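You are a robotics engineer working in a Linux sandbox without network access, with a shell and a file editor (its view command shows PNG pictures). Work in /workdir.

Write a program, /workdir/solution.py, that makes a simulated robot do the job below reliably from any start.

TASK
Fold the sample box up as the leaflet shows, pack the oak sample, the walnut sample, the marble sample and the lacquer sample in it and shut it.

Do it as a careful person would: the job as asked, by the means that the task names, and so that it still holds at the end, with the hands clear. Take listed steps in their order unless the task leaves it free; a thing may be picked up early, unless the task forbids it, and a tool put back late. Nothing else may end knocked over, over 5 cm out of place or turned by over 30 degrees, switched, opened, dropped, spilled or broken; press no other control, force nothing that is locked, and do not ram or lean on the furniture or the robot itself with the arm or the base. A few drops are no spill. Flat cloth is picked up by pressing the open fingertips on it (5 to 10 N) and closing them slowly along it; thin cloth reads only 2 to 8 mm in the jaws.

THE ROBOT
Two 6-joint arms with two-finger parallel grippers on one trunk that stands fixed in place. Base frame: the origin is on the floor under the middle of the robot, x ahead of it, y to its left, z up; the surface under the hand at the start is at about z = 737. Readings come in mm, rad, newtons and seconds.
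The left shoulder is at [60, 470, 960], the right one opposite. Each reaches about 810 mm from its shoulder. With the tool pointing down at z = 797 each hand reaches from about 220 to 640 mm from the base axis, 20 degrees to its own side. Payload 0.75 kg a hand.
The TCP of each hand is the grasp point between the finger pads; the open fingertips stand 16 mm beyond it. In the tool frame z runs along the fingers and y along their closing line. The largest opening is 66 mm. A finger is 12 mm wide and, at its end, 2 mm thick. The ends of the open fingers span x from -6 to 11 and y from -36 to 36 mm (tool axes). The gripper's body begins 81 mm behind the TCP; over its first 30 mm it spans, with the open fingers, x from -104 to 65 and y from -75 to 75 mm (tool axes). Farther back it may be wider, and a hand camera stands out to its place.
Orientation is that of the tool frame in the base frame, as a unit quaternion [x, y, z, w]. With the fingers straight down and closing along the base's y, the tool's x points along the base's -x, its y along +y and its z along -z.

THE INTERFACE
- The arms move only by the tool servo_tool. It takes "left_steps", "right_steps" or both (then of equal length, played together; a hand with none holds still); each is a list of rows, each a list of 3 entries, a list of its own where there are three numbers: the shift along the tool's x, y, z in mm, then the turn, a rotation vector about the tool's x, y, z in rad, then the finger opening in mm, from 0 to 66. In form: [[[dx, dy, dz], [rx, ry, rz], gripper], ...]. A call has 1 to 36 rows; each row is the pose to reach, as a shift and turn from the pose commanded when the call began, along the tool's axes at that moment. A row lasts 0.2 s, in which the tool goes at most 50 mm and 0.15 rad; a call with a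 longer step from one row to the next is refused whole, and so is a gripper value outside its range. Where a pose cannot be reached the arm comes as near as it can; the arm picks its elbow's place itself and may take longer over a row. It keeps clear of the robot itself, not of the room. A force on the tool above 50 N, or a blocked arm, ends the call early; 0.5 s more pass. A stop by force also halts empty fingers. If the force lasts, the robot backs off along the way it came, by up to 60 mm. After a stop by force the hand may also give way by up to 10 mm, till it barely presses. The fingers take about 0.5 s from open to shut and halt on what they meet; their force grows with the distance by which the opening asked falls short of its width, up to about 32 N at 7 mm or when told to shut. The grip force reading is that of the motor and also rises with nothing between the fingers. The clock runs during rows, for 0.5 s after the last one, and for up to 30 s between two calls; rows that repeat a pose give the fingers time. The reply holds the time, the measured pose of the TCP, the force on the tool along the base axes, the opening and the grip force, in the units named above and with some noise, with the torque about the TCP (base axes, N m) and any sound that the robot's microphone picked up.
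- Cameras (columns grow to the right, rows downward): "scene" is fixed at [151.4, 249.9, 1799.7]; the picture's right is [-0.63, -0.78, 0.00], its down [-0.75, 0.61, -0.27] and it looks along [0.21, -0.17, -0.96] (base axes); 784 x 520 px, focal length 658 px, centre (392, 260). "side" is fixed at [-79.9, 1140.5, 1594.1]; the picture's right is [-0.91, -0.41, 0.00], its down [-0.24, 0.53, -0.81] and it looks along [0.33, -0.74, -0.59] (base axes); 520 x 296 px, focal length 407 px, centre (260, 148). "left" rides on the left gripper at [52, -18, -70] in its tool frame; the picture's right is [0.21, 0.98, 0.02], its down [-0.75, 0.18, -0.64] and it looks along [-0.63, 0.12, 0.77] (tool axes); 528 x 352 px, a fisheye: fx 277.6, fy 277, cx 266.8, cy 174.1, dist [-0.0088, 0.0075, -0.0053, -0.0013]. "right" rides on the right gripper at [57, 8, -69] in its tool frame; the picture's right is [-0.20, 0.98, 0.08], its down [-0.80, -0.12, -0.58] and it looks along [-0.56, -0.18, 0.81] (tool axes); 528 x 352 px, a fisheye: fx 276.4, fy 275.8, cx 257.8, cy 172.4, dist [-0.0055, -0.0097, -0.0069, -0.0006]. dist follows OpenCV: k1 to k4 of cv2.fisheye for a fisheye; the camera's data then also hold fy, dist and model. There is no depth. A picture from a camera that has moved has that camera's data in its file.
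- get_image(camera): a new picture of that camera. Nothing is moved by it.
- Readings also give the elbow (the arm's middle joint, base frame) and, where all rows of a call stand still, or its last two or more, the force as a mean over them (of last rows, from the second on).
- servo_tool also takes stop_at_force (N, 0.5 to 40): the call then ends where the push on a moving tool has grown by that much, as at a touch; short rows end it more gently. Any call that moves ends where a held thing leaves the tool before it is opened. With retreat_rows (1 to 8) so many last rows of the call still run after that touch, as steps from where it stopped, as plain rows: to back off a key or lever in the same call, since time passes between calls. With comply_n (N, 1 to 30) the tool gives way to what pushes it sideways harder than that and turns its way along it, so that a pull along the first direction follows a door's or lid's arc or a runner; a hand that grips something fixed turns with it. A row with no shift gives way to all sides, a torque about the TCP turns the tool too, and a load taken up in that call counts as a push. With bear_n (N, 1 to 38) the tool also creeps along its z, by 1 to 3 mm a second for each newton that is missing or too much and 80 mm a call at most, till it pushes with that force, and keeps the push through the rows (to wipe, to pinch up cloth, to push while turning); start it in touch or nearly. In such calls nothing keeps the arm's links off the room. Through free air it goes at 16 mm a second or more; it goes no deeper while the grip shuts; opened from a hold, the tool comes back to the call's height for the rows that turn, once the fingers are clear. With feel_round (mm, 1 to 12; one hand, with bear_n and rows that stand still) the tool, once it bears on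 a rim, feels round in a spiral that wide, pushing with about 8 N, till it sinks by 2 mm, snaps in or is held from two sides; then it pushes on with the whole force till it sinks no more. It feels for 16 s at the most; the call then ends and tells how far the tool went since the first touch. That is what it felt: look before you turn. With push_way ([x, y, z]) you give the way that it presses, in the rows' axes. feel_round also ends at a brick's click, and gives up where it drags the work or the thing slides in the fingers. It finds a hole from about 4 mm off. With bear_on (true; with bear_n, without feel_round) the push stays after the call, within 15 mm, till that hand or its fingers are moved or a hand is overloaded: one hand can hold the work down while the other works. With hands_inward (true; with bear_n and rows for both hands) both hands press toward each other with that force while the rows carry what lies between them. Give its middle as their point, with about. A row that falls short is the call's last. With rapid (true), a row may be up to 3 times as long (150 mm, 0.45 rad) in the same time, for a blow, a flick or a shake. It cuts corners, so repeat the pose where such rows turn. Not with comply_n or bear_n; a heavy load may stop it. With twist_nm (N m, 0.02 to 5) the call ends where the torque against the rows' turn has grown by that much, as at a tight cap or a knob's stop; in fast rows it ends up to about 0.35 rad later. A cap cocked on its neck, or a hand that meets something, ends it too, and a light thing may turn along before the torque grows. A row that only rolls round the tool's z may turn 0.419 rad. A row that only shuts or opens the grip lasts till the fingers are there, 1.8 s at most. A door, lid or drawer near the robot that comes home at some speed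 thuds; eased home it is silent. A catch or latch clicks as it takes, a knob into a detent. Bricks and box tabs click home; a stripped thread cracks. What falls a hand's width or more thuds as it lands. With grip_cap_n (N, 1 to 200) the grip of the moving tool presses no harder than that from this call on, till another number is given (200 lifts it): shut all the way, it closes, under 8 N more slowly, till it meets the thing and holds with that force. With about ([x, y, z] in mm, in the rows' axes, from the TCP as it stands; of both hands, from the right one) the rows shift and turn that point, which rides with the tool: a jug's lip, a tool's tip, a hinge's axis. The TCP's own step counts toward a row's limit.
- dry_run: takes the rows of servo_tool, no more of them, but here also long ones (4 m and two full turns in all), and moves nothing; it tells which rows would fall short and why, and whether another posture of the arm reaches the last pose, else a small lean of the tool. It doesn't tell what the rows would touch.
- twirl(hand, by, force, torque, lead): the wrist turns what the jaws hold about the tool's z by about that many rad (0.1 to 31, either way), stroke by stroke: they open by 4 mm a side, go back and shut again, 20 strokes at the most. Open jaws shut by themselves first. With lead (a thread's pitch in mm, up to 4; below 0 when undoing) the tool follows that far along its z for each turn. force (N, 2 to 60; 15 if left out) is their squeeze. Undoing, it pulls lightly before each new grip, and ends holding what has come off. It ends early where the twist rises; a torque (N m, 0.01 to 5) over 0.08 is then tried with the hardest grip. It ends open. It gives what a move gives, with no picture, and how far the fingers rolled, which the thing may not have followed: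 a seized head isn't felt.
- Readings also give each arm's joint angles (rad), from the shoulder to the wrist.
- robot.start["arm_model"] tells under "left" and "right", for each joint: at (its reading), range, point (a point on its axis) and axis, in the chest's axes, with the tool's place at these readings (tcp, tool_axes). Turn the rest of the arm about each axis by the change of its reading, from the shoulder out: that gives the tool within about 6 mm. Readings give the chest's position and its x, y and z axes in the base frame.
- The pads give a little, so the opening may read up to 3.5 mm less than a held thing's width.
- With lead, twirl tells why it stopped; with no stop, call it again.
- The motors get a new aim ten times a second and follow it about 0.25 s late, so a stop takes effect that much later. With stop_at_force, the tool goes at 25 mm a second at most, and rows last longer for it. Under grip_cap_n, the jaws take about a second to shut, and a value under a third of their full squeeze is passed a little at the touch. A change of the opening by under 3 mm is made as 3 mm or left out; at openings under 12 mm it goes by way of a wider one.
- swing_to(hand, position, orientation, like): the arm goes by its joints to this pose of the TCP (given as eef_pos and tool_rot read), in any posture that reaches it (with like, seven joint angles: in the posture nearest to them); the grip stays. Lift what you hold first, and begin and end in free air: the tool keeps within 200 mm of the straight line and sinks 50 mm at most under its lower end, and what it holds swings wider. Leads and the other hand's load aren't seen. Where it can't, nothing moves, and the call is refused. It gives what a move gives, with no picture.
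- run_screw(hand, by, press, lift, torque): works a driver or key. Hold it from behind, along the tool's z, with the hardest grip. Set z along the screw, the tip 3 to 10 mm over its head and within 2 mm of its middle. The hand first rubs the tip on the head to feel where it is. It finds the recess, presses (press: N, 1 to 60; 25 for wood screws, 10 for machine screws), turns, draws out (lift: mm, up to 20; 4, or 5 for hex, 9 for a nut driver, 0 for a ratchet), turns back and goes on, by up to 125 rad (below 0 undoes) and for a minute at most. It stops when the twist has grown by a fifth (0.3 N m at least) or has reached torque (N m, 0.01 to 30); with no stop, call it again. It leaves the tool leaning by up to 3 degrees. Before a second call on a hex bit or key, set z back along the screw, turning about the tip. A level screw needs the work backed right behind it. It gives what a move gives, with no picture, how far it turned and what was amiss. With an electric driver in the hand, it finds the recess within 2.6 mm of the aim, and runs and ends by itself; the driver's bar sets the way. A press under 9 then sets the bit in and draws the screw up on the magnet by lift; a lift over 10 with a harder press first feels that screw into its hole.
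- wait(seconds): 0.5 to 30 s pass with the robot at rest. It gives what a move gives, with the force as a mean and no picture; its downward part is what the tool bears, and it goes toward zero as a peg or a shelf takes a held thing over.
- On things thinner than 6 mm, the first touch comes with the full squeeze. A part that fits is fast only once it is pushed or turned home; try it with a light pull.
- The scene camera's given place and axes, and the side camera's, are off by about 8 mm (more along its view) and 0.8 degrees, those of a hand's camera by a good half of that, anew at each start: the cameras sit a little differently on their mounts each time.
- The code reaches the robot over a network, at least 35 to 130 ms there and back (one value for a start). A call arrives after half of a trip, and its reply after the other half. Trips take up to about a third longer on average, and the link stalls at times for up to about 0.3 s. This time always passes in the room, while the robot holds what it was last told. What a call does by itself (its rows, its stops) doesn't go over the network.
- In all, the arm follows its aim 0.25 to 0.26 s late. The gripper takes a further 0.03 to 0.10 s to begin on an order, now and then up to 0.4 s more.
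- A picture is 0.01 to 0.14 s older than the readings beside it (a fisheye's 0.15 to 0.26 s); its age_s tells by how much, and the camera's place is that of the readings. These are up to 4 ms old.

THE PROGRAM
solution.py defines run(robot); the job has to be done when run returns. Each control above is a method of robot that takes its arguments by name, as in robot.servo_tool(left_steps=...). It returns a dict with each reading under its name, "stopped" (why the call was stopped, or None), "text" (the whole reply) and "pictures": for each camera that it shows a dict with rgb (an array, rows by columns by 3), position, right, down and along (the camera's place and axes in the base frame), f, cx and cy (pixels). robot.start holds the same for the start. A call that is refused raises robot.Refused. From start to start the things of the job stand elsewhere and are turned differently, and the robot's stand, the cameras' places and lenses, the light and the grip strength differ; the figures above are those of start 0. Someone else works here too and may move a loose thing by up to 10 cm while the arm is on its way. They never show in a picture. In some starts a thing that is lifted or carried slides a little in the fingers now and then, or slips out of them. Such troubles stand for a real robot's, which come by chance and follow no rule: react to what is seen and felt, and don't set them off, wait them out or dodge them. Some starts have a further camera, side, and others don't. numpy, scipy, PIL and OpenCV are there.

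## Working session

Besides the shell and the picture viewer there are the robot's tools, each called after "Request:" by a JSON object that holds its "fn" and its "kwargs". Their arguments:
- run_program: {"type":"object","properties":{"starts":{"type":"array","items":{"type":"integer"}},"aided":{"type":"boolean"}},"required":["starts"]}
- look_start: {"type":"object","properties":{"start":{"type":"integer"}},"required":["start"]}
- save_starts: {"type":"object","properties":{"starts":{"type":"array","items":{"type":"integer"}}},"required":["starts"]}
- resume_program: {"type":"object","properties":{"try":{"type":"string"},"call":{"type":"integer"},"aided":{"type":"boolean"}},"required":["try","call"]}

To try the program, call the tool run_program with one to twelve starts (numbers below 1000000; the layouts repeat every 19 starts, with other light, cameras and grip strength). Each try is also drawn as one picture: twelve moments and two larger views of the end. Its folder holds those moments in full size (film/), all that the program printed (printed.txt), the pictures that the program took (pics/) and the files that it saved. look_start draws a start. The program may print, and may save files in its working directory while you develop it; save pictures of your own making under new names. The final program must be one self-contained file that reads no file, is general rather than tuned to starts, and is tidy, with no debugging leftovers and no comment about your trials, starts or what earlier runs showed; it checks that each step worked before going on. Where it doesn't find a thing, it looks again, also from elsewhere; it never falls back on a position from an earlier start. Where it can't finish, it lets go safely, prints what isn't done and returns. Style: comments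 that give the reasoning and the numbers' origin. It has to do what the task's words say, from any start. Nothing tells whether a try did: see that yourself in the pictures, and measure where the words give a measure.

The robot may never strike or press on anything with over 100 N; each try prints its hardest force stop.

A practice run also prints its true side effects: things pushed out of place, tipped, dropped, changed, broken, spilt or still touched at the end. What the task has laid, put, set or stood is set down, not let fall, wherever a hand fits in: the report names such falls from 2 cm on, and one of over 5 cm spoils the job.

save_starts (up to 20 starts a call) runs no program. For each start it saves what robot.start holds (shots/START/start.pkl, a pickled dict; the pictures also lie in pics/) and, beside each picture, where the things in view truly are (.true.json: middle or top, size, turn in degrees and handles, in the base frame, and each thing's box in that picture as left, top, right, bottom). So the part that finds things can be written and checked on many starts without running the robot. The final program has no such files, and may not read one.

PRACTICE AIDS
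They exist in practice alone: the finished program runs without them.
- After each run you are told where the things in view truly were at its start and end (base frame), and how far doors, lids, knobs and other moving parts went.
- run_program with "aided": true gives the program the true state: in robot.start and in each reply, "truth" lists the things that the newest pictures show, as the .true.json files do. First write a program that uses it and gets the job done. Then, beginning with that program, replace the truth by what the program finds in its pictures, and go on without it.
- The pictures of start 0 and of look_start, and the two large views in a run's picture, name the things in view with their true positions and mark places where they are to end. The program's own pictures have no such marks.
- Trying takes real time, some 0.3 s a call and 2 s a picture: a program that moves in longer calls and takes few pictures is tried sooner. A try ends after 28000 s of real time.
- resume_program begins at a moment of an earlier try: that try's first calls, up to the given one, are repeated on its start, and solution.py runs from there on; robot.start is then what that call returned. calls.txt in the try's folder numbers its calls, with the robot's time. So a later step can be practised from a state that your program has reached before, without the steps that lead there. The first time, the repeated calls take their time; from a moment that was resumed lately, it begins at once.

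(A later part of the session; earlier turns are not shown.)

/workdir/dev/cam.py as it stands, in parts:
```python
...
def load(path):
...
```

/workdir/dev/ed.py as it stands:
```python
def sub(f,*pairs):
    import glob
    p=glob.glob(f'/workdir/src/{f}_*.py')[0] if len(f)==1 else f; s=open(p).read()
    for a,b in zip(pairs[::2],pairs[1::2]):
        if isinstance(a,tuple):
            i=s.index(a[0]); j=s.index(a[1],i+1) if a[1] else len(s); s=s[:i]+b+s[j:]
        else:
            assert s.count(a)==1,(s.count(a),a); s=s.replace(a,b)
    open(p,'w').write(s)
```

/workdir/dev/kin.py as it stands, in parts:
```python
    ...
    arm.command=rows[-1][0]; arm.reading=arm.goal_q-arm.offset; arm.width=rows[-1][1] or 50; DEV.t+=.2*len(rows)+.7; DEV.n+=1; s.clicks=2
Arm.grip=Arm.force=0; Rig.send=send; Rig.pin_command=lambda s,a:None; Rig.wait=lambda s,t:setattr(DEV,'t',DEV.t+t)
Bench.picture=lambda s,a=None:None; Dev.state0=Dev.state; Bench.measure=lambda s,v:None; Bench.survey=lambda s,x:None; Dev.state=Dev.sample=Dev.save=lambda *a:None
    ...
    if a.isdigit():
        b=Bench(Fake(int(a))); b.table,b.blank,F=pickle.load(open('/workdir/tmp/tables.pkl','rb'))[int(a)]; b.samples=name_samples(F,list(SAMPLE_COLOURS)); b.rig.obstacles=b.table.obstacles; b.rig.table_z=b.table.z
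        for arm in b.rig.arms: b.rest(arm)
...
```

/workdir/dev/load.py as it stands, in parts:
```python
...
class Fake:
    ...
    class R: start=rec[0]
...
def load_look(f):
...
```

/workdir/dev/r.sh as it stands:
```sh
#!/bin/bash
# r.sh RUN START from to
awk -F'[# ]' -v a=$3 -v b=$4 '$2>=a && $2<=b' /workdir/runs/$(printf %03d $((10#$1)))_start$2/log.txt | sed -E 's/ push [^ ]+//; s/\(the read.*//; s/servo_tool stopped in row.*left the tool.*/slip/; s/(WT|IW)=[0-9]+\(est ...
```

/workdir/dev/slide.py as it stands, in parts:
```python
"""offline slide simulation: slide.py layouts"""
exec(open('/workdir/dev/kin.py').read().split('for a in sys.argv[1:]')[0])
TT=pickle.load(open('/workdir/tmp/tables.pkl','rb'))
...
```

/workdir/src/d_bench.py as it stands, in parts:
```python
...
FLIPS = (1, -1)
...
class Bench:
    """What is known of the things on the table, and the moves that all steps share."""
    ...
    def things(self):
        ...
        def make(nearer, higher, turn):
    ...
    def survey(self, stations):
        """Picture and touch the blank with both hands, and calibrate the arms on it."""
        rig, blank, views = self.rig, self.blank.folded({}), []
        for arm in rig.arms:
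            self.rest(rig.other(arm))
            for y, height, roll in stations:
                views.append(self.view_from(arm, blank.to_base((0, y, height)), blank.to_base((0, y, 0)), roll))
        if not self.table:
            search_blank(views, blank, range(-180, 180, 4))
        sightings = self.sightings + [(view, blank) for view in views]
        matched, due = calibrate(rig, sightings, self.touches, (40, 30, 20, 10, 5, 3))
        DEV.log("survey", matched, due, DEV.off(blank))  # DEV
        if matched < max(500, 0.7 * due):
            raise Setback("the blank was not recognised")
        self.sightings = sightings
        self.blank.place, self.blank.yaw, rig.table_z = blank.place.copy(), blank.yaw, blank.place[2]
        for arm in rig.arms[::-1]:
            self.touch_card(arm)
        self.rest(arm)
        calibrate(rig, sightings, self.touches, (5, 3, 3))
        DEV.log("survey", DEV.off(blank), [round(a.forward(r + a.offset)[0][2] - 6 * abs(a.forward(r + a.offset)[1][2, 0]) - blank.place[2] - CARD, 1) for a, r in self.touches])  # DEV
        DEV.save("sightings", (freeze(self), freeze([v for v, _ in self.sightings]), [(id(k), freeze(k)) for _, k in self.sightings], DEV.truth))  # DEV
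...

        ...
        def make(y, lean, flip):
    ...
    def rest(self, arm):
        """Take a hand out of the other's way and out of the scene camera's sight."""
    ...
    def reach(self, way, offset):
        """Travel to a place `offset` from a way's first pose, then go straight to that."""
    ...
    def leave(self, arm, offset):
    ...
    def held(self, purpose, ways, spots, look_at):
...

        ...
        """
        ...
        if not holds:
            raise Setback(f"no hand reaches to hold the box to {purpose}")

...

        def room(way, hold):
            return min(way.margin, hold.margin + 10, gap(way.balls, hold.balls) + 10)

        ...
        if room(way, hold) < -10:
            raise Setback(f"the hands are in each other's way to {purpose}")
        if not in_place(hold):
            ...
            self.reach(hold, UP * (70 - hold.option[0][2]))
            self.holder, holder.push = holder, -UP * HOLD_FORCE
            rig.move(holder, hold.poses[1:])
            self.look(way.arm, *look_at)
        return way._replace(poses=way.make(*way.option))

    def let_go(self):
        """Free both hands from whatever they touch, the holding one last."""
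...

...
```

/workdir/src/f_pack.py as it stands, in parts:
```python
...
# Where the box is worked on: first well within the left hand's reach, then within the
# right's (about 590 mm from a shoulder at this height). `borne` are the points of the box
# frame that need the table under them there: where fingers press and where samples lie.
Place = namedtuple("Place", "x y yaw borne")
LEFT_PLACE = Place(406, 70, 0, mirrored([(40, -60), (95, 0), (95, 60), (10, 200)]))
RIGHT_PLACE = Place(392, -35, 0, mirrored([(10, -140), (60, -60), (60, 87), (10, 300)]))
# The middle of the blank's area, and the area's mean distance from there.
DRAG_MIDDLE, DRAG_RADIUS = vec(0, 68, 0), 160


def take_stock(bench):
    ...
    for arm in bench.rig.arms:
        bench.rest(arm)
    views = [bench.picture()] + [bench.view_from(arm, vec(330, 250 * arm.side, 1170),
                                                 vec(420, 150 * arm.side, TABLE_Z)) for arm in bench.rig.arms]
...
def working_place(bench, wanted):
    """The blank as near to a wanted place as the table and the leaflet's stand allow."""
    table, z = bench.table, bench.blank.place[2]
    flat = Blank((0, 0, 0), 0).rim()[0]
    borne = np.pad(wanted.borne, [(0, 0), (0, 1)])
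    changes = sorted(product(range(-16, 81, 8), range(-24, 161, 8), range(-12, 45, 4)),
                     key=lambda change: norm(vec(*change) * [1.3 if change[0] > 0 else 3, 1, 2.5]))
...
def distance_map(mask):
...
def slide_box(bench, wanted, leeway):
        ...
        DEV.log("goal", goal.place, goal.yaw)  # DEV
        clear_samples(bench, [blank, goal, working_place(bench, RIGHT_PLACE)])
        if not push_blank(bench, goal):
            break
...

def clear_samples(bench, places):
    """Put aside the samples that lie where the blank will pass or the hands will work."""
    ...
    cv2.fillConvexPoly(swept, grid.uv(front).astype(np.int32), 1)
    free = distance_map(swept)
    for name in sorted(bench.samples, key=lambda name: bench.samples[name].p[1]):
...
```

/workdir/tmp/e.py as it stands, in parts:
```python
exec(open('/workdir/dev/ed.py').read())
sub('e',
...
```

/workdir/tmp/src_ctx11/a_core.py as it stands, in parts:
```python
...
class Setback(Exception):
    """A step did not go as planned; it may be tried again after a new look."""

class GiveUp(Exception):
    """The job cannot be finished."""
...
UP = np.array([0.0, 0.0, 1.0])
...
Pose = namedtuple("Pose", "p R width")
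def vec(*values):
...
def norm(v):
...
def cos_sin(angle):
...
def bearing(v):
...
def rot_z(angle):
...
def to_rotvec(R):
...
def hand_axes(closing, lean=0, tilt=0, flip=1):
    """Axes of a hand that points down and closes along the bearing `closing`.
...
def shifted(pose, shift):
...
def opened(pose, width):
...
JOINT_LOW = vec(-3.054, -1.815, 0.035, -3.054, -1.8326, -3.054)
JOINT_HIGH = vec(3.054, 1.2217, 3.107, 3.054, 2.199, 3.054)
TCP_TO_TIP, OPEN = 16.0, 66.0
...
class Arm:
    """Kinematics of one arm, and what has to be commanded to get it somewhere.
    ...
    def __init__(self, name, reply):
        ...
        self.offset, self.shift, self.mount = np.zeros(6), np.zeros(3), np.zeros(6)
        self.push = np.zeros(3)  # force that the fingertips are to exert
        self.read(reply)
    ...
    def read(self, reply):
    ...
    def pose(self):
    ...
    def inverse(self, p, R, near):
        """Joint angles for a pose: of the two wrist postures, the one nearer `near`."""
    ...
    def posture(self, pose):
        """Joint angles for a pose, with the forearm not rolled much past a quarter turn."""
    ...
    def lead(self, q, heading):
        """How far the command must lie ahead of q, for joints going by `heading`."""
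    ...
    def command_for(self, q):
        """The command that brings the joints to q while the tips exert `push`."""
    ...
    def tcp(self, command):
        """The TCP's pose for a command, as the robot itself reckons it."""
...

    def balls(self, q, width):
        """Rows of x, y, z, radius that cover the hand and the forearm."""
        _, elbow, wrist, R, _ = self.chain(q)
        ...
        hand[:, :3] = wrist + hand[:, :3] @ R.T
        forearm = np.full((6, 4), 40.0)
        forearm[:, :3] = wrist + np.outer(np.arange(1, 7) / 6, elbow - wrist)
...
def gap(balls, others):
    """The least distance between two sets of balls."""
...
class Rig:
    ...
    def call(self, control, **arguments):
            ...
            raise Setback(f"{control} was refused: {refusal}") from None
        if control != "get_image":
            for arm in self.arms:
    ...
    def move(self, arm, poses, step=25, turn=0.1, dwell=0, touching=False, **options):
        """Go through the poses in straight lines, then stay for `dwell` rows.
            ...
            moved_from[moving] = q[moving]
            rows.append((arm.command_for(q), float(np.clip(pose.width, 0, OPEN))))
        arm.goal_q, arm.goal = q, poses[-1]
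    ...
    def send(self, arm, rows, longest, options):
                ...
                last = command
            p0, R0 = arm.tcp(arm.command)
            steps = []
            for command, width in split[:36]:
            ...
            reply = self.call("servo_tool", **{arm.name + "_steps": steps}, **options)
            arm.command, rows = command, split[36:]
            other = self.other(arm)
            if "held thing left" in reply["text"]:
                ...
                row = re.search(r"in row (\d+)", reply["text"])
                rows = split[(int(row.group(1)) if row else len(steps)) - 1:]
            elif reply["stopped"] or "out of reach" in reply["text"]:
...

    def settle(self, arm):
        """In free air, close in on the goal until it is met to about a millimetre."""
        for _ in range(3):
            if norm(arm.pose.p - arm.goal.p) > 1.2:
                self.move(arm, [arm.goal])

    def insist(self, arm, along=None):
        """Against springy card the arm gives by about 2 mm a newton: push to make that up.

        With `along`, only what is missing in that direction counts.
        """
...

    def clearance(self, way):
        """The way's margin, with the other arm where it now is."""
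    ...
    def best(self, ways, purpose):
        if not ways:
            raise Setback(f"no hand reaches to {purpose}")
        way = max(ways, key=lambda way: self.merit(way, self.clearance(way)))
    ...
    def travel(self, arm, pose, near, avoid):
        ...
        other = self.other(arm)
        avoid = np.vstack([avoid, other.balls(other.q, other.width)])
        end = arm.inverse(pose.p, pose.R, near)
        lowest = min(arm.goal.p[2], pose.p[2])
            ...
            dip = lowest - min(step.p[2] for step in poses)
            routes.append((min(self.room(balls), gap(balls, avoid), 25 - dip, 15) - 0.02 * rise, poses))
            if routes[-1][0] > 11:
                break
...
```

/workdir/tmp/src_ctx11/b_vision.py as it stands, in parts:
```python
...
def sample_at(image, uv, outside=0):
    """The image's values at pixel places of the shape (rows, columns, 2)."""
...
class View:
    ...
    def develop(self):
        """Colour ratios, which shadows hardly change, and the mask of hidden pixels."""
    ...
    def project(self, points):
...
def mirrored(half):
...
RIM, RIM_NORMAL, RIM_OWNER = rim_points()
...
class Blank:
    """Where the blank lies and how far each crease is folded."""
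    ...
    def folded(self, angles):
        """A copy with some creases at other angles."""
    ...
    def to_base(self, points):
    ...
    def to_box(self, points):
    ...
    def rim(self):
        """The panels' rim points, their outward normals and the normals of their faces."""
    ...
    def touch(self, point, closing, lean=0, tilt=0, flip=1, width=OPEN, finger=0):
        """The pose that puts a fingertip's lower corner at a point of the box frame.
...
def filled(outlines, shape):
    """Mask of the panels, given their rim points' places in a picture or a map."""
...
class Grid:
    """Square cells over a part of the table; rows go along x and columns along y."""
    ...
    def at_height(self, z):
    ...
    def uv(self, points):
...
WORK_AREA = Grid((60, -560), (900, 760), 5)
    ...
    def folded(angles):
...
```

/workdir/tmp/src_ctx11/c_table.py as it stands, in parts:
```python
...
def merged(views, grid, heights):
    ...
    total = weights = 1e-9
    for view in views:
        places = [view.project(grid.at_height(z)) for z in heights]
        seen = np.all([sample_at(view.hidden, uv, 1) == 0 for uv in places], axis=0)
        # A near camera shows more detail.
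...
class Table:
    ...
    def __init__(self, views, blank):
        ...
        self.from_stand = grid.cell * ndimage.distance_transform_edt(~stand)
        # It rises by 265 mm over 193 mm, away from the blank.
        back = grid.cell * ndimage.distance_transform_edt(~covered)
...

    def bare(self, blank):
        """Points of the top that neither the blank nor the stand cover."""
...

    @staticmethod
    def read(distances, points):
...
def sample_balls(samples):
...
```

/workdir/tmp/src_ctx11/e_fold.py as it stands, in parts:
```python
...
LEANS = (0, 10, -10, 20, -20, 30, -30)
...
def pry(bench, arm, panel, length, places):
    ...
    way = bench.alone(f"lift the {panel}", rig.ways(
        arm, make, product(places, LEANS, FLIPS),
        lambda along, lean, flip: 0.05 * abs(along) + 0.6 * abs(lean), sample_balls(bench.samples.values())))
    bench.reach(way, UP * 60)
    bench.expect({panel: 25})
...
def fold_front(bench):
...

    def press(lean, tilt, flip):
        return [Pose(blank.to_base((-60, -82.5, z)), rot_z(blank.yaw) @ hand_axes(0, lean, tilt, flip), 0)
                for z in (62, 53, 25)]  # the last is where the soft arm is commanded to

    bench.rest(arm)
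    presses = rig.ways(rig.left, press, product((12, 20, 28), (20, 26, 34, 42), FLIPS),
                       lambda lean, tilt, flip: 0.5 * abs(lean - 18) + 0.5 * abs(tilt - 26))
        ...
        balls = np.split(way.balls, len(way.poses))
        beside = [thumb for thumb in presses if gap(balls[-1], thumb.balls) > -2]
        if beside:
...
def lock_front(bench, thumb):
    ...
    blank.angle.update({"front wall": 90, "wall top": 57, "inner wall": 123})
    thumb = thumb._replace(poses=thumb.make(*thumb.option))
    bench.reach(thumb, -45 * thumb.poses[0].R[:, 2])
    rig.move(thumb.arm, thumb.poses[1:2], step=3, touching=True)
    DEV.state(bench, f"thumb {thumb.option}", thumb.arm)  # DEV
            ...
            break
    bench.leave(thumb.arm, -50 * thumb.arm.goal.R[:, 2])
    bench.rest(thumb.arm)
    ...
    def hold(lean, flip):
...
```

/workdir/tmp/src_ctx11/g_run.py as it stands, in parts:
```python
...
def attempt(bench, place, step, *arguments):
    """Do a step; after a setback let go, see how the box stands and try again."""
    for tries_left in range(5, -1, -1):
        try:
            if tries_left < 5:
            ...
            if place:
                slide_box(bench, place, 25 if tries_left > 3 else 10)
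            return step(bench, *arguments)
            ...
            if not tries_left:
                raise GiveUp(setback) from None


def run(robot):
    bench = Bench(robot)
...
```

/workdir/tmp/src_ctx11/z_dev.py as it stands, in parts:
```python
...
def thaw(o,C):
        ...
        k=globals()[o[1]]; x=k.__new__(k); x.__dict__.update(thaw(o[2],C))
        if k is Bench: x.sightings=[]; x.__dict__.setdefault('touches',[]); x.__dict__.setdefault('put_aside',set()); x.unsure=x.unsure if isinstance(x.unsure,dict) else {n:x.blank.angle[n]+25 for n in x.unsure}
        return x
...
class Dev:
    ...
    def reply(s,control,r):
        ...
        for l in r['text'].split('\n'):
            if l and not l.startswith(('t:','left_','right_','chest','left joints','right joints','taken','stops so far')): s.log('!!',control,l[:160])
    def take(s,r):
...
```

```bash
cd /workdir && cat > tmp/a.py <<'EOF'
exec(open('/workdir/dev/load.py').read())
np.set_printoptions(precision=0,suppress=True,linewidth=200)
Rn='runs/102_start8'; d=np.loadtxt(Rn+'/joints.txt'); b=load_look(Rn+'/look_0204.pkz')[0]; L,R=b.rig.arms
def show(A,B):
    D=cdist(A[:,:3],B[:,:3])-A[:,3:]-B[:,3]; return [(round(D.flat[i]),*map(int,np.unravel_index(i,D.shape))) for i in np.argsort(D.ravel())[:3]]
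r=d[(d[:,0]<213)&(d[:,1]<0)][-1]; ql=vec(1.157,.874,.873,-.463,1.567,-.941)
print('true',show(L.balls(ql+L.offset,66),R.balls(r[10:16],66)),'cmd',show(L.balls(ql+L.lead(ql,0),66)-np.r_[L.shift,0],R.balls(r[16:22]-R.offset,66)-np.r_[R.shift,0]))
for n in sorted(glob.glob('runs/102_*')+glob.glob('runs/094_*')+glob.glob('runs/088_*')):
    F=sorted(glob.glob(n+'/look_*'))
    if not F: continue
    b=load_look(F[-1])[0]; D=[]
    for a in b.rig.arms:
        q=a.posture(Pose(vec(400,0,780),hand_axes(0),66)); D.append((a.balls(q-a.offset,66)-a.balls(q,66))[8:18,:3].mean(0)-a.shift)
    print(n[5:],D[1]-D[0],end='; ')
import json
for L_ in (0,8,5,3): print([(c,np.round(json.load(open(f'shots/{L_}/pics/000_{c}.json')).get('position'))) for c in ('left',)],end='')
v=load_look(Rn+'/look_0204.pkz')[1][0]; print(v.on_tool[0]); v=load_look([f for f in sorted(glob.glob(Rn+'/look_*')) if int(f[-8:-4])<490][-1])[1][0]; print(v.arm.name,v.on_tool[0])
EOF
python3 tmp/a.py; sed -n 345,560p src/e_fold.py
```

```text
true [(22, 11, 18), (26, 0, 8), (27, 2, 12)] cmd [(16, 6, 18), (18, 4, 14), (21, 2, 13)]
088_start0 [ 7. -4.  4.]; 088_start1 [ 0. -8. -1.]; 088_start3 [14.  2.  3.]; 094_start4 [ 7. -6.  3.]; 094_start5 [-10.   1.  -1.]; 094_start6 [-6. -4.  2.]; 094_start7 [-6.  7. -1.]; 094_start8 [-14.   7.  -2.]; 094_start9 [1. 6. 0.]; 102_start10 [ -2. -10.   0.]; 102_start12 [-10.  -9.   5.]; 102_start4 [ 7. -6.  3.]; 102_start5 [-9.  1. -1.]; 102_start7 [-5.  7. -2.]; 102_start8 [-15.   8.  -3.]; [('left', array([ 222.,   78., 1125.]))][('left', array([ 275.,  134., 1090.]))][('left', array([ 294.,  226., 1126.]))][('left', array([ 308.,  199., 1099.]))][ 50.  -8. -85.]
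right [ 49.   7. -82.]
    """
    blank, rig, arm, holder = bench.blank, bench.rig, bench.rig.left, bench.rig.right

    def hold(lean, flip):
        pose = blank.touch(vec(0, -83.3, 20), -90, lean, 0, flip, 30)
        return [pose, swung(opened(pose, 6.5), blank.to_base((0, -88, 0)), tipped(blank.yaw - 90, 6))]

    def make(lean, flip):
        def at(wall, lid, slope, width=7):
            angles = {"back wall": wall, "lid": lid, "flap": slope - wall - lid}
            return blank.folded(angles).pinch("flap", (0, 316), 90, lean, flip, width)

        # The hand clears the table at 45 degrees and stays within reach up to 75.
        start = max(blank.angle["back wall"], 0) + 5
        first = at(start, 0, 45, OPEN)
        return [shifted(first, level(blank.yaw + 90) * 55), first,
                *[at(start + (90 - start) * part, 6 * part, 45 + 30 * part) for part in np.linspace(0, 1, 10)],
                at(72, 3, 66), at(56, 2, 56), at(42, 2, 48), at(42, 2, 48, 50)]

    if blank.angle["back wall"] < 28:
        options = list(product((0, 15, -15, 30, -30), FLIPS))
        grip = bench.alone("hold the front wall", rig.ways(holder, hold, options, lambda lean, flip: abs(lean)))
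        bench.reach(grip, UP * 50)
        way = rig.best(rig.ways(arm, make, options, lambda lean, flip: 0.3 * abs(lean)), "raise the back wall")
        bench.reach(way, UP * 40)
        bench.expect({"back wall": 38, "lid": 3, "flap": 3})
        rig.move(holder, [opened(holder.goal, 6.5)], dwell=3, touching=True, grip_cap_n=200)
        rig.move(holder, grip.poses[1:], turn=0.03, dwell=2)
        DEV.state(bench, f"tipped {DEV.truth.get('flap', {}).get('centre')}", holder)  # DEV
        rig.move(arm, way.poses[1:2], step=8, dwell=1)
        DEV.state(bench, "round", arm)  # DEV
        rig.move(arm, way.poses[2:3], step=2, dwell=3, touching=True, grip_cap_n=200)
        DEV.state(bench, "grip", arm)  # DEV
        holder.push = -8 * UP
        rig.move(holder, [opened(grip.poses[0], 6.5)], turn=0.03)
        rig.move(arm, way.poses[3:-4], step=12, touching=True)
        DEV.state(bench, "over", arm)  # DEV
        rig.wait(SET_TIME)
        rig.move(arm, way.poses[-4:], step=12, dwell=3, touching=True)
        bench.leave(arm, -45 * arm.goal.R[:, 2])
        holder.push = np.zeros(3)
        rig.move(holder, grip.poses[:1], dwell=2, touching=True)
        bench.leave(holder, UP * 50)
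        bench.look(arm, *look_at_lid(blank))
    check(bench, "back wall", 28, 100)


def fold_in_jaws(bench, panel, point, rest, least, lid_to=None):
    """Leaflet, step 7: grip a wing or the flap of the raised lid and turn it with the hand.

    The lid would dodge a push, but not a twist. It may be led to the slope `lid_to`
    meanwhile, to keep the hand within reach.
    """
    blank, rig, arm = bench.blank, bench.rig, bench.rig.left
    over = overbend(bench, panel, rest)

    def make(first_lean, last_lean, flip):
        start, wall = blank.angle[panel], blank.angle["back wall"]
        low = wall if lid_to is None else min(wall, lid_to - blank.angle["lid"])

        def at(angle, wall, width=0):
            lean = np.interp(angle, [80, 160], [first_lean, last_lean])
            return blank.folded({panel: angle, "back wall": wall}).pinch(panel, point, 90, lean, flip, width)

        end = min(wall, low + 12)
        return [at(start, wall, 50),
                *[at(start + (over - start) * part, wall + (low - wall) * part) for part in np.linspace(0, 1, 9)],
                at((over + rest) / 2, low), at(rest, end), at(rest, end, 30)]

    if blank.angle[panel] < least:
        # A hand that leans away from a wing's crease has more room between wing and lid.
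        ways = rig.ways(arm, make, product(range(-18, 19, 9), range(-45, 46, 9), FLIPS),
                        lambda first, last, flip: 0.2 * abs(first) + 1.2 * abs(last + 36 * np.sign(point[0])))
        way = bench.held(f"fold the {panel}", ways, BOX_HOLDS, look_at_lid(blank))
        bench.reach(way, -(360 - point[1]) * way.poses[0].R[:, 2])
        bench.expect({**{name: blank.angle[name] for name in ("back wall", "lid", "flap")}, panel: rest})
        rig.move(arm, way.poses[1:2], dwell=4, touching=True, grip_cap_n=200)
        DEV.state(bench, "grip", arm)  # DEV
        rig.move(arm, way.poses[2:-3], step=8, touching=True)
        DEV.state(bench, "over", arm)  # DEV
        rig.wait(SET_TIME)
        rig.move(arm, way.poses[-3:], step=8, dwell=3, touching=True)
        bench.leave(arm, -(360 - point[1]) * arm.goal.R[:, 2])
        bench.look(arm, *look_at_lid(blank))
    check(bench, panel, least, 110)


def lid_at(blank, slope, flap=None):
    """The box with its lid at a slope; the back wall gives way first, up to upright."""
    wall = min(slope - max(blank.angle["lid"], 6), 90)
    return blank.folded({"back wall": wall, "lid": slope - wall, "flap": flap or blank.angle["flap"]})


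AJAR = 150  # the lid's slope at which the wings are in and the flap is well above the wall


def shut_lid(bench):
    """Leaflet, step 8: bring the lid over, tuck the flap in and press the lid flush."""
    blank, rig = bench.blank, bench.rig
    if lid_slope(blank) < 168:
        swing_lid_over(bench)
        DEV.mark(bench, len(STEPS) - 1, "swung")  # DEV
        tuck_flap(bench)
    else:
        press_lid(bench)
    bench.look(rig.right, -40, 50, spread=125, height=160)  # from low down, a raised lid sticks out
    if not 176 < lid_slope(blank) < 186:
        raise Setback("the lid is not flush")


def swing_lid_over(bench):
    """Two left fingertips push the lid over from behind, and keep it ajar."""
    blank, rig, arm = bench.blank, bench.rig, bench.rig.left

    def make(last_lean, flip):
        return [blank.touch(lid_point(lid_at(blank, slope), 95), 0, np.interp(slope, [40, AJAR], [62, last_lean]), 0, flip)
                for slope in np.linspace(min(lid_slope(blank), AJAR) - 10, AJAR, 12)]

    swept = np.vstack([lid_at(blank, slope).balls() for slope in (120, 135, AJAR)])
    swept = swept[swept[:, 2] > blank.place[2] + 80]
    ways = [way._replace(balls=np.vstack([way.balls, swept]))
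            for way in rig.ways(arm, make, product((48, 58), FLIPS))]
    way = bench.held("swing the lid over", ways, [WALL_TOP], look_at_lid(blank))
    bench.reach(way, -70 * way.poses[0].R[:, 2])
    bench.expect({"back wall": 88, "lid": AJAR - 90})
    rig.move(arm, way.poses[1:], step=10, touching=True)
    DEV.state(bench, "over", arm)  # DEV
    bench.leave(bench.holder, -50 * bench.holder.goal.R[:, 2])
    bench.release()
    bench.look(rig.right, -70, 70)
    if lid_slope(blank) < AJAR - 9:
        raise Setback("a wing has caught on a side wall")


def tuck_flap(bench):
    """One right fingertip takes the lid over, the other bends the flap in behind the front wall.

    The flap has to be past 96 degrees to get in. It then springs back against the wall,
    which holds the lid shut.
    """
    blank, rig, arm, stop = bench.blank, bench.rig, bench.rig.right, bench.rig.left

    def make(lean, flip):
        def on_lid(slope):
            return blank.touch(lid_point(lid_at(blank, slope), 140), -90, lean, -18, flip, OPEN, -1)

        def on_both(slope, flap):
            box = lid_at(blank, slope, flap)
            return straddle(blank, lid_point(box, 140), lid_point(box, 23, "flap"), lean, flip)

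        return [on_lid(AJAR - 7), on_lid(158),
                on_both(158, 70), on_both(158, 95), on_both(158, 118), on_both(165, 118), on_both(171, 112),
                *pressing(blank, lean, flip)]

    def behind(lean, flip):
        return [blank.touch(vec(0, y, z), 0, lean, 0, flip) for y, z in ((112, 6), (97, 3), (97, 0))]

    way = rig.best(rig.ways(arm, make, product(LEANS, FLIPS), lambda lean, flip: 0.4 * abs(lean)), "tuck the flap in")
    backing = rig.best(rig.ways(stop, behind, product((45, 55), FLIPS), lambda lean, flip: 0.1 * lean), "back the box")
    bench.reach(way, -30 * way.poses[0].R[:, 2])
    bench.expect({"back wall": 90, "lid": 68})
    rig.move(arm, way.poses[1:2], step=6, touching=True, grip_cap_n=200)
    DEV.state(bench, "low", arm)  # DEV
    # The tuck pushes the box backward, so the left fingertips go and stand behind it.
    bench.leave(stop, -70 * stop.goal.R[:, 2])
    bench.reach(backing, -70 * backing.poses[0].R[:, 2])
    rig.move(stop, backing.poses[1:2], step=5, touching=True)
    stop.push = -12 * UP
    rig.move(stop, backing.poses[2:])
    DEV.state(bench, "stop", stop)  # DEV
    arm.push = 5 * level(blank.yaw + 90) - 2 * UP
    rig.move(arm, way.poses[2:5], step=4, dwell=2)
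    rig.insist(arm)
    DEV.state(bench, "bent", arm)  # DEV
    rig.move(arm, way.poses[5:7], step=4)
    DEV.state(bench, "in", arm)  # DEV
    press_flush(bench, way)
    bench.leave(stop, -70 * stop.goal.R[:, 2])
    bench.rest(stop)


def pressing(blank, lean, flip):
    """One fingertip on the lid and one on the front wall, since the lid has no stop of its own."""
    return [straddle(blank, vec(0, -53, lid), vec(0, -83, wall), lean, flip) for lid, wall in ((64, 56), (51, 51))]


def press_lid(bench):
    """Press down a lid that has crept up with its flap still in."""
    way = bench.alone("press the lid", bench.rig.ways(
        bench.rig.right, lambda lean, flip: pressing(bench.blank, lean, flip), product(LEANS, FLIPS),
        lambda lean, flip: 0.4 * abs(lean)))
    bench.rig.travel(way.arm, shifted(way.poses[0], UP * 45), way.q, bench.things())
    press_flush(bench, way)


def press_flush(bench, way):
    rig, arm = bench.rig, way.arm
    arm.push = -6 * UP
    rig.move(arm, way.poses[-2:], step=4)
    rig.insist(arm, UP)
    DEV.state(bench, "flush", arm)  # DEV
    rig.wait(SET_TIME)
    bench.blank.angle["flap"] = 90
    bench.expect({"back wall": 90, "lid": 90})
    bench.leave(arm, UP * 50)
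```

```bash
cd /workdir && cat > tmp/e1.py <<'EOF'
exec(open('/workdir/dev/ed.py').read())
sub('a','''        self.push = np.zeros(3)  # force''','''        self.drift = np.zeros(3)  # from where the hand is to where the robot takes it to be
        self.push = np.zeros(3)  # force''',
'forearm = np.full((6, 4), 40.0)','forearm = np.full((6, 4), 50.0)',
'''    def balls(self, q, width):
        """Rows of x''','''    def steps(self, rows):
        """Joint commands with openings as servo_tool's argument."""
        p0, R0 = self.tcp(self.command)
        poses = [(*self.tcp(command), float(np.clip(width, 0, OPEN))) for command, width in rows]
        return {self.name + "_steps": [[(R0.T @ (p - p0)).tolist(), to_rotvec(R0.T @ R).tolist(), width]
                                       for p, R, width in poses]}

    def balls(self, q, width):
        """Rows of x''',
'rows.append((arm.command_for(q), float(np.clip(pose.width, 0, OPEN))))','rows.append((arm.command_for(q), pose.width))',
("            p0, R0 = arm.tcp(arm.command)\n            steps = []","            arm.command, rows = command, split[36:]\n"),'''            reply = self.call("servo_tool", **arm.steps(split[:36]), **options)
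''',
"            arm.command, rows = command, split[36:]\n","            (arm.command, width), rows = split[:36][-1], split[36:]\n",
"if row else len(steps)) - 1:]","if row else len(split[:36])) - 1:]",
'if control != "get_image":','if control not in ("get_image", "dry_run"):',
('    def settle(self, arm):','    def insist('),'''    def settle(self, arm):
        """In free air, close in on the goal until it is met to about a millimetre."""
        for _ in range(3):
            if norm(arm.pose.p - arm.goal.p) > 1.2:
                self.move(arm, [arm.goal])
        if norm(arm.pose.p - arm.goal.p) > 6:
            arm.trim[:] = 0
            raise Setback(f"something is in the {arm.name} hand's way")

''',
('    def clearance(self, way):','    @staticmethod'),'''    def apart(self, arm, balls, others):
        """The gap between an arm and the other: the true one, or that which the robot reckons."""
        return min(gap(balls, others), gap(balls, others + np.r_[self.other(arm).drift - arm.drift, -4]))

    def clearance(self, way):
        """The way's margin, with the other arm where it now is."""
        other = self.other(way.arm)
        return min(way.margin, self.apart(way.arm, way.balls, other.balls(other.q, other.width)) + 10)

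''',
'''        avoid = np.vstack([avoid, other.balls(other.q, other.width)])
''','',
'''            routes.append((min(self.room(balls), gap(balls, avoid), 25 - dip, 15) - 0.02 * rise, poses))
''','''            apart = self.apart(arm, balls, other.balls(other.q, other.width))
            room = min(self.room(balls), gap(balls, avoid), apart, 25 - dip, 15)
            if apart < 35:  # the robot has its own idea of the arms' shape
                rows = [(arm.command_for(q), pose.width) for q in route[::len(route) // 36 + 1]]
                room -= 100 * ("short" in self.call("dry_run", **arm.steps(rows))["text"])
            routes.append((room - 0.02 * rise, poses))
''')
sub('d','gap(way.balls, hold.balls) + 10)','rig.apart(way.arm, way.balls, hold.balls) + 10)',
'''        for view in views:
            view.develop()
        return views''','''        for arm in rig.arms:
            q = arm.posture(Pose(vec(400, 0, 780), hand_axes(0), OPEN))  # where the hands meet
            arm.drift = (arm.balls(q - arm.offset, OPEN) - arm.balls(q, OPEN))[:, :3].mean(axis=0) - arm.shift
        for view in views:
            view.develop()
        return views''',
('    def let_go(self):','\n\nHOLD_FORCE'),'''    def withdraw(self, arm):
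        if arm is not self.holder and (arm.goal.p[2] < self.blank.place[2] + 60
                                       or gap(arm.balls(arm.q, arm.width), self.things()) < 15):
            arm.push = np.zeros(3)
            self.rig.move(arm, [opened(shifted(arm.pose, UP * 2), arm.width + 20)],
                          dwell=2, touching=True, grip_cap_n=200)
            self.leave(arm, 20 * UP - 50 * arm.goal.R[:, 2])
        self.rest(arm)

    def let_go(self):
        """Free both hands from whatever they touch: the holding one last, unless it is in the way."""
        first, last = sorted(self.rig.arms, key=lambda arm: arm is self.holder)
        try:
            self.withdraw(first)
            self.withdraw(last)
        except Setback:
            self.withdraw(last)
            self.withdraw(first)
''')
sub('c',('        # It rises by 265 mm','    def bare(self'),'''        # It rises by 265 mm over 193 mm from its foot, the longest edge that faces the robot.
        spots = grid.xy[stand]
        depths = [spots @ cos_sin(bearing(spots.mean(axis=0)) + turn) for turn in range(-60, 61, 2)]
        depth = max((depth - depth.min() for depth in depths), key=lambda depth: (depth < 15).sum())
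        chosen = (np.argwhere(stand) % 3 == 0).all(axis=1) & (depth < 193) & (spots[:, 0] < 760)
        self.obstacles = vec(*[(*spot, self.z + z, 14) for spot, top in zip(spots[chosen], 1.4 * depth[chosen])
                               for z in np.arange(top - 12, -13, -60)[:2]]).reshape(-1, 4)

''')
sub('e',('    def press(lean, tilt, flip):','    bench.rest(arm)\n    presses'),'''    def press(lean, tilt, flip):
        R = rot_z(blank.yaw) @ hand_axes(0, lean, tilt, flip)
        return [Pose(blank.to_base((-60, -82.5, z)) - back * R[:, 2], R, 0)  # the soft arm is commanded to the last
                for z, back in ((62, 25), (62, 0), (53, 0), (25, 0))]

''',
'if gap(balls[-1], thumb.balls) > -2]','if rig.apart(arm, balls[-1], thumb.balls) > -4]',
'''    bench.reach(thumb, -45 * thumb.poses[0].R[:, 2])
    rig.move(thumb.arm, thumb.poses[1:2], step=3, touching=True)''','''    bench.reach(thumb, -25 * thumb.poses[0].R[:, 2])
    rig.move(thumb.arm, thumb.poses[1:2], step=3, touching=True)''',
'thumb._replace(poses=thumb.make(*thumb.option))','thumb._replace(poses=thumb.make(*thumb.option)[1:])',
'bench.leave(thumb.arm, -50 * thumb.arm.goal.R[:, 2])','bench.leave(thumb.arm, 9 * UP - 25 * thumb.arm.goal.R[:, 2])',
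'''        lambda along, lean, flip: 0.05 * abs(along) + 0.6 * abs(lean), sample_balls(bench.samples.values())))''',
'''        lambda along, lean, flip: 0.05 * abs(along) + 0.6 * abs(lean),
        sample_balls(bench.samples.values()) + [0, 0, 0, 5]))''')
sub('f',('# right\'s (about 590 mm','# The middle of the blank'),'''# right's (about 590 mm from a shoulder at this height). `borne` are the points of the box
# frame that need the table under them there: where fingers press and where samples lie.
# `clear` outlines where fingers go low beside the blank: at the sides, then in front.
Place = namedtuple("Place", "x y yaw borne clear")
LEFT_PLACE = Place(406, 70, 0, mirrored([(40, -60), (95, 0), (95, 60), (10, 200)]), mirrored([(160, -70), (160, 70)]))
RIGHT_PLACE = Place(392, -35, 0, mirrored([(10, -140), (60, -60), (60, 87), (10, 300)]),
                    mirrored([(30, -300), (45, -180)]))
''',
'''    flat = Blank((0, 0, 0), 0).rim()[0]
    borne = np.pad(wanted.borne, [(0, 0), (0, 1)])
''','''    borne, clear = (np.pad(points, [(0, 0), (0, 1)]) for points in (wanted.borne, wanted.clear))
    flat = np.vstack([RIM, clear])
''',
'''        clear_samples(bench, [blank, goal, working_place(bench, RIGHT_PLACE)])
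''','''        clear_samples(bench, [wanted, RIGHT_PLACE])
''',
('def clear_samples(bench, places):','    free = distance_map(swept)'),'''def clear_samples(bench, stops):
    """Put aside the samples that lie where the blank will pass or the hands will work."""
    grid, places = WORK_AREA, [working_place(bench, stop) for stop in stops]
    rims = [place.folded(bench.blank.angle).rim()[0] for place in [bench.blank, *places]]
    swept = sum(filled(grid.uv(rim), grid.shape) for ends in zip(rims, rims[1:]) for rim in np.linspace(*ends, 12))
    for stop, place in zip(stops, places):
        cv2.fillConvexPoly(swept, grid.uv(place.to_base([(x, y, 0) for x, y in stop.clear])).astype(np.int32), 1)
''')
sub('z',"        if k is Bench:","        if k is Bench: [a.__dict__.setdefault('drift',np.zeros(3)) for a in x.rig.arms]\n        if k is Bench:",
"'taken','stops so far')","'taken','stops so far','every row')")
sub('/workdir/dev/kin.py','Arm.grip=Arm.force=0;','Rig.call=lambda s,c,**k:dict(text=""); Arm.grip=Arm.force=0;')
EOF
python3 tmp/e1.py; python3 dev/mk.py; cat > tmp/a.py <<'EOF'
exec(open('/workdir/dev/load.py').read())
seen=set(); TT={}
for f in sorted(glob.glob('runs/*/state_1.pkz'))[::-1]:
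    L=int(f.split('start')[1].split('/')[0])
    if L in seen or f<'runs/07': continue
    seen.add(L); st,_,_,T=pickle.loads(zlib.decompress(open(f,'rb').read())); b=thaw(st,{}); t=T.get('leaflet')
    stand=b.table.from_stand==0; grid=WORK_AREA; self=b.table
    src=open('src/c_table.py').read(); import textwrap; exec(textwrap.dedent(src[src.index('        spots = grid.xy[stand]'):src.index('    def bare(self')]))
    TT[L]=(b.table,b.blank,list(b.samples.values()))
    if not t: continue
    O=self.obstacles; k=Blank((*t['centre'][:2],b.table.z),t['yaw']); P=k.to_box(O[:,:3]); d=(P[:,2]-1.373*(P[:,1]+96.5))/1.7+14
    print(L,len(O),[d[abs(P[:,0]-x)<20].max(initial=-99).round() for x in (-190,0,190)],P[:,0].max().round())
old=pickle.load(open('tmp/tables.pkl','rb')); pickle.dump({**old,**TT},open('tmp/tables.pkl','wb')); print(sorted({**old,**TT}))
EOF
python3 tmp/a.py
```

```text
2487 lines
5 588 [np.float64(7.0), np.float64(10.0), np.float64(10.0)] 207.0
8 490 [np.float64(7.0), np.float64(8.0), np.float64(9.0)] 241.0
12 508 [np.float64(5.0), np.float64(10.0), np.float64(14.0)] 219.0
10 689 [np.float64(13.0), np.float64(13.0), np.float64(12.0)] 219.0
9 198 [np.float64(9.0), np.float64(9.0), np.float64(8.0)] 209.0
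6 620 [np.float64(2.0), np.float64(7.0), np.float64(11.0)] 216.0
3 523 [np.float64(18.0), np.float64(13.0), np.float64(10.0)] 205.0
1 532 [np.float64(11.0), np.float64(13.0), np.float64(14.0)] 210.0
0 169 [np.float64(5.0), np.float64(4.0), np.float64(3.0)] 211.0
[0, 1, 2, 3, 4, 5, 6, 7, 8, 9, 10, 12, 14, 16]
```

```bash
cd /workdir && sed -i 's/(np.argwhere(stand) % 3 == 0)/(np.argwhere(stand) % 4 == 0)/' src/c_table.py && python3 dev/mk.py && python3 tmp/a.py >/dev/null; cat dev/kin2.sh; time dev/kin2.sh "tight|held fold the front|lift the right" 0 1 2 3 4 5 6 7 8 9 10 12 14 16 | cut -c1-150
```

```text
2487 lines
#!/bin/bash
# kin2.sh pattern items... (two processes)
p=$1; shift; a=("$@"); h=$(( (${#a[@]}+1)/2 ))
python3 /workdir/dev/kin.py "-g$p" "${a[@]:0:$h}" > /workdir/tmp/k1.txt 2>&1 &
python3 /workdir/dev/kin.py "-g$p" "${a[@]:$h}" > /workdir/tmp/k2.txt 2>&1; wait
cat /workdir/tmp/k1.txt /workdir/tmp/k2.txt | sed -E 's/([0-9]+)\.[0-9]*/\1/g; s/ +/ /g; s/ 7[0-9][0-9] ?\]/]/g; s/ 1 ?\] to/]>/g; s/^ #[0-9]+ //; s/pushed //' | cut -c1-150 | awk '/^##/{print ""; printf "%s\n", $0; next} {printf "%s | ", $0}'; echo

## 0 ok t=1226 n=406 cpu=16
plan lift the right side left (60, 0, 1) 7 7 | held fold the front wall (35, 0, -1) 23 ((0, 40, 2), 0, 0, -1, 66) 18 23 False | 
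## 1 ok t=1161 n=376 cpu=15
plan lift the right side left (60, 0, 1) 4 4 | held fold the front wall (35, 0, -1) 20 ((0, 40, 2), 0, 0, -1, 66) 18 20 False | 
## 2 ok t=1253 n=430 cpu=16
plan lift the right side left (60, 10, 1) 10 10 | held fold the front wall (35, 0, -1) 21 ((0, 40, 2), 0, 0, -1, 66) 21 21 False | 
## 3 ok t=1185 n=386 cpu=16
plan lift the right side left (60, 10, 1) 8 8 | held fold the front wall (35, 0, -1) 15 ((0, 40, 2), 0, 0, -1, 66) 20 15 False | 
## 4 ok t=1110 n=361 cpu=14
plan lift the right side left (60, 0, 1) 2 2 | held fold the front wall (35, 0, -1) 35 ((0, 40, 2), 0, 0, -1, 66) 16 26 False | 
## 5 ok t=1300 n=463 cpu=16
plan lift the right side left (60, 0, 1) 15 15 | held fold the front wall (35, 0, -1) 22 ((0, 40, 2), 0, 0, -1, 66) 23 22 False | 
## 6 ok t=1209 n=412 cpu=16
plan lift the right side left (60, 0, 1) 6 6 | held fold the front wall (35, 0, -1) 36 ((0, 40, 2), 0, 0, -1, 66) 20 29 False | 
## 7 ok t=1176 n=392 cpu=16
plan lift the right side left (60, 10, 1) 9 9 | held fold the front wall (35, 0, -1) 15 ((0, 40, 2), 0, 0, -1, 66) 17 15 False | 
## 8 ok t=1137 n=391 cpu=16
plan lift the right side left (60, 0, 1) 15 15 | held fold the front wall (35, 0, -1) 24 ((0, 40, 2), 0, 0, -1, 66) 21 24 False | 
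## 9 ok t=1115 n=365 cpu=14
plan lift the right side left (60, 10, 1) 4 4 | held fold the front wall (35, 0, -1) 27 ((0, 40, 2), 0, 0, -1, 66) 17 27 False | 
## 10 ok t=1181 n=401 cpu=14
plan lift the right side left (60, 0, 1) 23 23 | held fold the front wall (35, 0, -1) 36 ((0, 40, 2), 0, 0, -1, 66) 22 29 False | 
## 12 ok t=1283 n=447 cpu=14
plan lift the right side left (60, 0, 1) 8 8 | held fold the front wall (60, -20, -1) 6 ((0, 40, 2), 0, 0, -1, 66) 23 6 False | 
## 14 ok t=1190 n=399 cpu=16
plan lift the right side left (60, 0, 1) 3 3 | held fold the front wall (35, 0, -1) 23 ((0, 40, 2), 0, 0, -1, 66) 18 23 False | 
## 16 ok t=1227 n=415 cpu=19
plan lift the right side left (60, 0, 1) 8 8 | held fold the front wall (35, 0, -1) 36 ((0, 40, 2), 0, 0, -1, 66) 19 29 False | 
real	1m50.947s
user	3m38.965s
sys	0m0.201s
```

```bash
cd /workdir && cat > tmp/b.py <<'EOF'
exec(open('/workdir/dev/load.py').read())
np.set_printoptions(precision=2,suppress=True,linewidth=200)
b=Bench(Fake(4)); arm=b.rig.left
for P in ((406,70,0),(414,62,-3),(414,62,3)):
  blank=Blank((*P[:2],737),P[2]); print(P)
  for along in (0,60):
    for lean in (-10,0,10,20):
      o=[]
      for flip in FLIPS:
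        at=lambda z,tilt,width:blank.touch(vec(91.5+48+7-66,along,z),0,lean,tilt,flip,width,-1)
        poses=[at(18,-7,66)]+[at(2,t,54) for t in (2,15,28,42)]; q=arm.posture(poses[0]); Q=[]
        for p in poses: q=arm.inverse(p.p,p.R,q); Q.append(q)
        Q=np.array(Q); o.append(f'elbow {200*(Q[:,2].min()-.4):.0f} lim {200*(min((Q-JOINT_LOW).min(),(JOINT_HIGH-Q).min())-.05):.0f} j{np.minimum(Q-JOINT_LOW,JOINT_HIGH-Q).min(0).argmin()} wrist {200*(abs(Q[:,4]).min()-.15):.0f}')
      print('  ',along,lean,o[0])
EOF
python3 tmp/b.py
```

```text
(406, 70, 0)
   0 -10 elbow -40 lim -42 j1 wrist 154
   0 0 elbow -40 lim -39 j1 wrist 105
   0 10 elbow -40 lim -39 j1 wrist 58
   0 20 elbow 59 lim 7 j1 wrist 16
   60 -10 elbow -40 lim -39 j1 wrist 127
   60 0 elbow 42 lim 2 j1 wrist 82
   60 10 elbow 87 lim 24 j1 wrist 41
   60 20 elbow 124 lim 39 j1 wrist 4
(414, 62, -3)
   0 -10 elbow -40 lim -42 j1 wrist 150
   0 0 elbow -40 lim -42 j1 wrist 100
   0 10 elbow -40 lim -39 j1 wrist 52
   0 20 elbow -21 lim -33 j1 wrist 7
   60 -10 elbow -40 lim -39 j1 wrist 123
   60 0 elbow -40 lim -39 j1 wrist 77
   60 10 elbow 39 lim -0 j1 wrist 33
   60 20 elbow 86 lim 20 j1 wrist 4
(414, 62, 3)
   0 -10 elbow -40 lim -42 j1 wrist 166
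   0 0 elbow -40 lim -42 j1 wrist 116
   0 10 elbow -40 lim -39 j1 wrist 68
   0 20 elbow 48 lim 1 j1 wrist 24
   60 -10 elbow -40 lim -39 j1 wrist 138
   60 0 elbow 27 lim -5 j1 wrist 92
   60 10 elbow 81 lim 21 j1 wrist 50
   60 20 elbow 121 lim 38 j1 wrist 7
```

```bash
cd /workdir && cat > tmp/e1.py <<'EOF'
exec(open('/workdir/dev/ed.py').read())
sub('a','''class GiveUp(Exception):''','''class OutOfReach(Setback):
    """No hand can do a step with the things where they are."""


class GiveUp(Exception):''','raise Setback(f"no hand reaches to {purpose}")','raise OutOfReach(f"no hand reaches to {purpose}")')
sub('d','raise Setback(f"no hand reaches to hold','raise OutOfReach(f"no hand reaches to hold','raise Setback(f"the hands are in each','raise OutOfReach(f"the hands are in each')
sub('e','product(places, LEANS, FLIPS)','product(places, range(-30, 31, 5), FLIPS)')
sub('f','Place(406, 70, 0,','Place(404, 76, 0,')
sub('g','''    for tries_left in range(5, -1, -1):
''','''    leeway = 25
    for tries_left in range(5, -1, -1):
''','25 if tries_left > 3 else 10','leeway','''                raise GiveUp(setback) from None
''','''                raise GiveUp(setback) from None
            if isinstance(setback, OutOfReach) or tries_left < 5:
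                leeway = 10
''')
EOF
python3 tmp/e1.py; python3 dev/mk.py "DEV.patience=5"; sed -n 95,150p src/c_table.py; cat > tmp/a.py <<'EOF'
exec(open('/workdir/dev/load.py').read())
S=[]
for R in ('094_start6','094_start9','102_start4','102_start7','102_start10'):
    for f in sorted(glob.glob(f'runs/{R}/look_*')):
        st=pickle.loads(zlib.decompress(open(f,'rb').read()))
        if len(st[1])==1: S.append(f)
print(len(S)); pickle.dump(S,open('tmp/inbox.pkl','wb'))
ims=[]
for f in S:
    b,(v,),true,_=load_look(f); g=Grid((-105,-105),(106,106),1.25); P=b.blank.to_base(g.at_height(21))
    ims.append(sample_at(v.rgb,v.project(P))[...,::-1].copy())
cv2.imwrite('tmp/s.png',np.vstack([np.hstack((ims+[ims[0]*0]*8)[i:i+8]) for i in range(0,len(ims),8)]))
EOF
python3 tmp/a.py; dev/r.sh 102 7 650 690 | head -20
```

```text
2496 lines
        cell = np.unravel_index(score.argmax(), score.shape)
        scale, yaw = shapes[shape[cell]]
        sample = Sample(vec(*grid.xy[cell], z), yaw, SAMPLE_SIZE * scale, None, score.max())
        top = sample_points(sample, Grid((-16, -22), (17, 23), 4).at_height(SAMPLE_SIZE[2]))
        colours = np.vstack([view.seen_at(view.colour, top) for view in views])
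        found.append(sample._replace(colour=np.median(colours, axis=0)))
        score[norm(grid.xy - sample.p[:2]) < 44] = 0
    return found


def spot_samples(views, table, blank, grid):
    """The samples that lie on the bare table."""
    things = merged(views, grid, [table.z + 2, table.z + SAMPLE_SIZE[2] - 2])
    elsewhere = ((table.read(table.inside, grid.xy) < -8) | (table.read(table.from_stand, grid.xy) == 0)
                 | (filled(grid.uv(blank.rim()[0]), grid.shape) > 0))
    things[elsewhere] = -0.2
    return spot_blocks(views, things, grid, table.z)


def name_samples(found, names):
    """Give each name to the block whose colour fits it, all names taken together."""
    unlike = vec(*[[norm((sample.colour - SAMPLE_COLOURS[name]) * [1, 1, 0.5]) + 0.5 * (1 - sample.score)
                    for sample in found] for name in names]).reshape(len(names), len(found))
    return {names[i]: found[j] for i, j in zip(*linear_sum_assignment(unlike)) if unlike[i, j] < 0.45}
20
#651 sample marble [ 290. -293.] moved 3 0.94 err [-7. 1.] 0
#651 plan carry the marble sample right (0, 0, 1, 0) 8 8
#656 sample marble [ 291.5 -291.5] moved 2 0.95 err [-5.5 2.5] 0
#658 down lag 0,-1,-1 w66.0 F5 err -6,5,-1,0 
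#659 gripped lag 0,-1,-1 w49.8 F6 err -6,5,-1,0 
#660 !! slip
#661 SETBACK the marble sample slipped out of the fingers
#670 look 0.97 [399. -22.] -1 err -9,3,-1,0 
#673 sample marble [ 290. -293.] moved 2 0.94 err [-6. 3.] 0
#673 plan carry the marble sample right (0, 0, 1, 0) 8 8
#677 sample marble [ 291.5 -293. ] moved 2 0.96 err [-4.5 3. ] 0
#679 down lag 1,-1,-2 w65.7 F5 err -9,3,-1,0 
#680 gripped lag 1,-1,-2 w49.8 F6 err -9,3,-1,0 
#684 put lag -1,-1,1 w49.8 F4 err -9,3,-1,0 
#686 sample marble [430.9 -58.1] moved 0 0.94 err [-5.1 4.9] 0
#688 ===== 17 pack the lacquer sample t=1653
#690 sample lacquer [ 308.5 -391.5] moved 2 0.97 err [-6.5 1.5] 0
#690 plan carry the lacquer sample right (0, 0, 1, 0) 6 6
```

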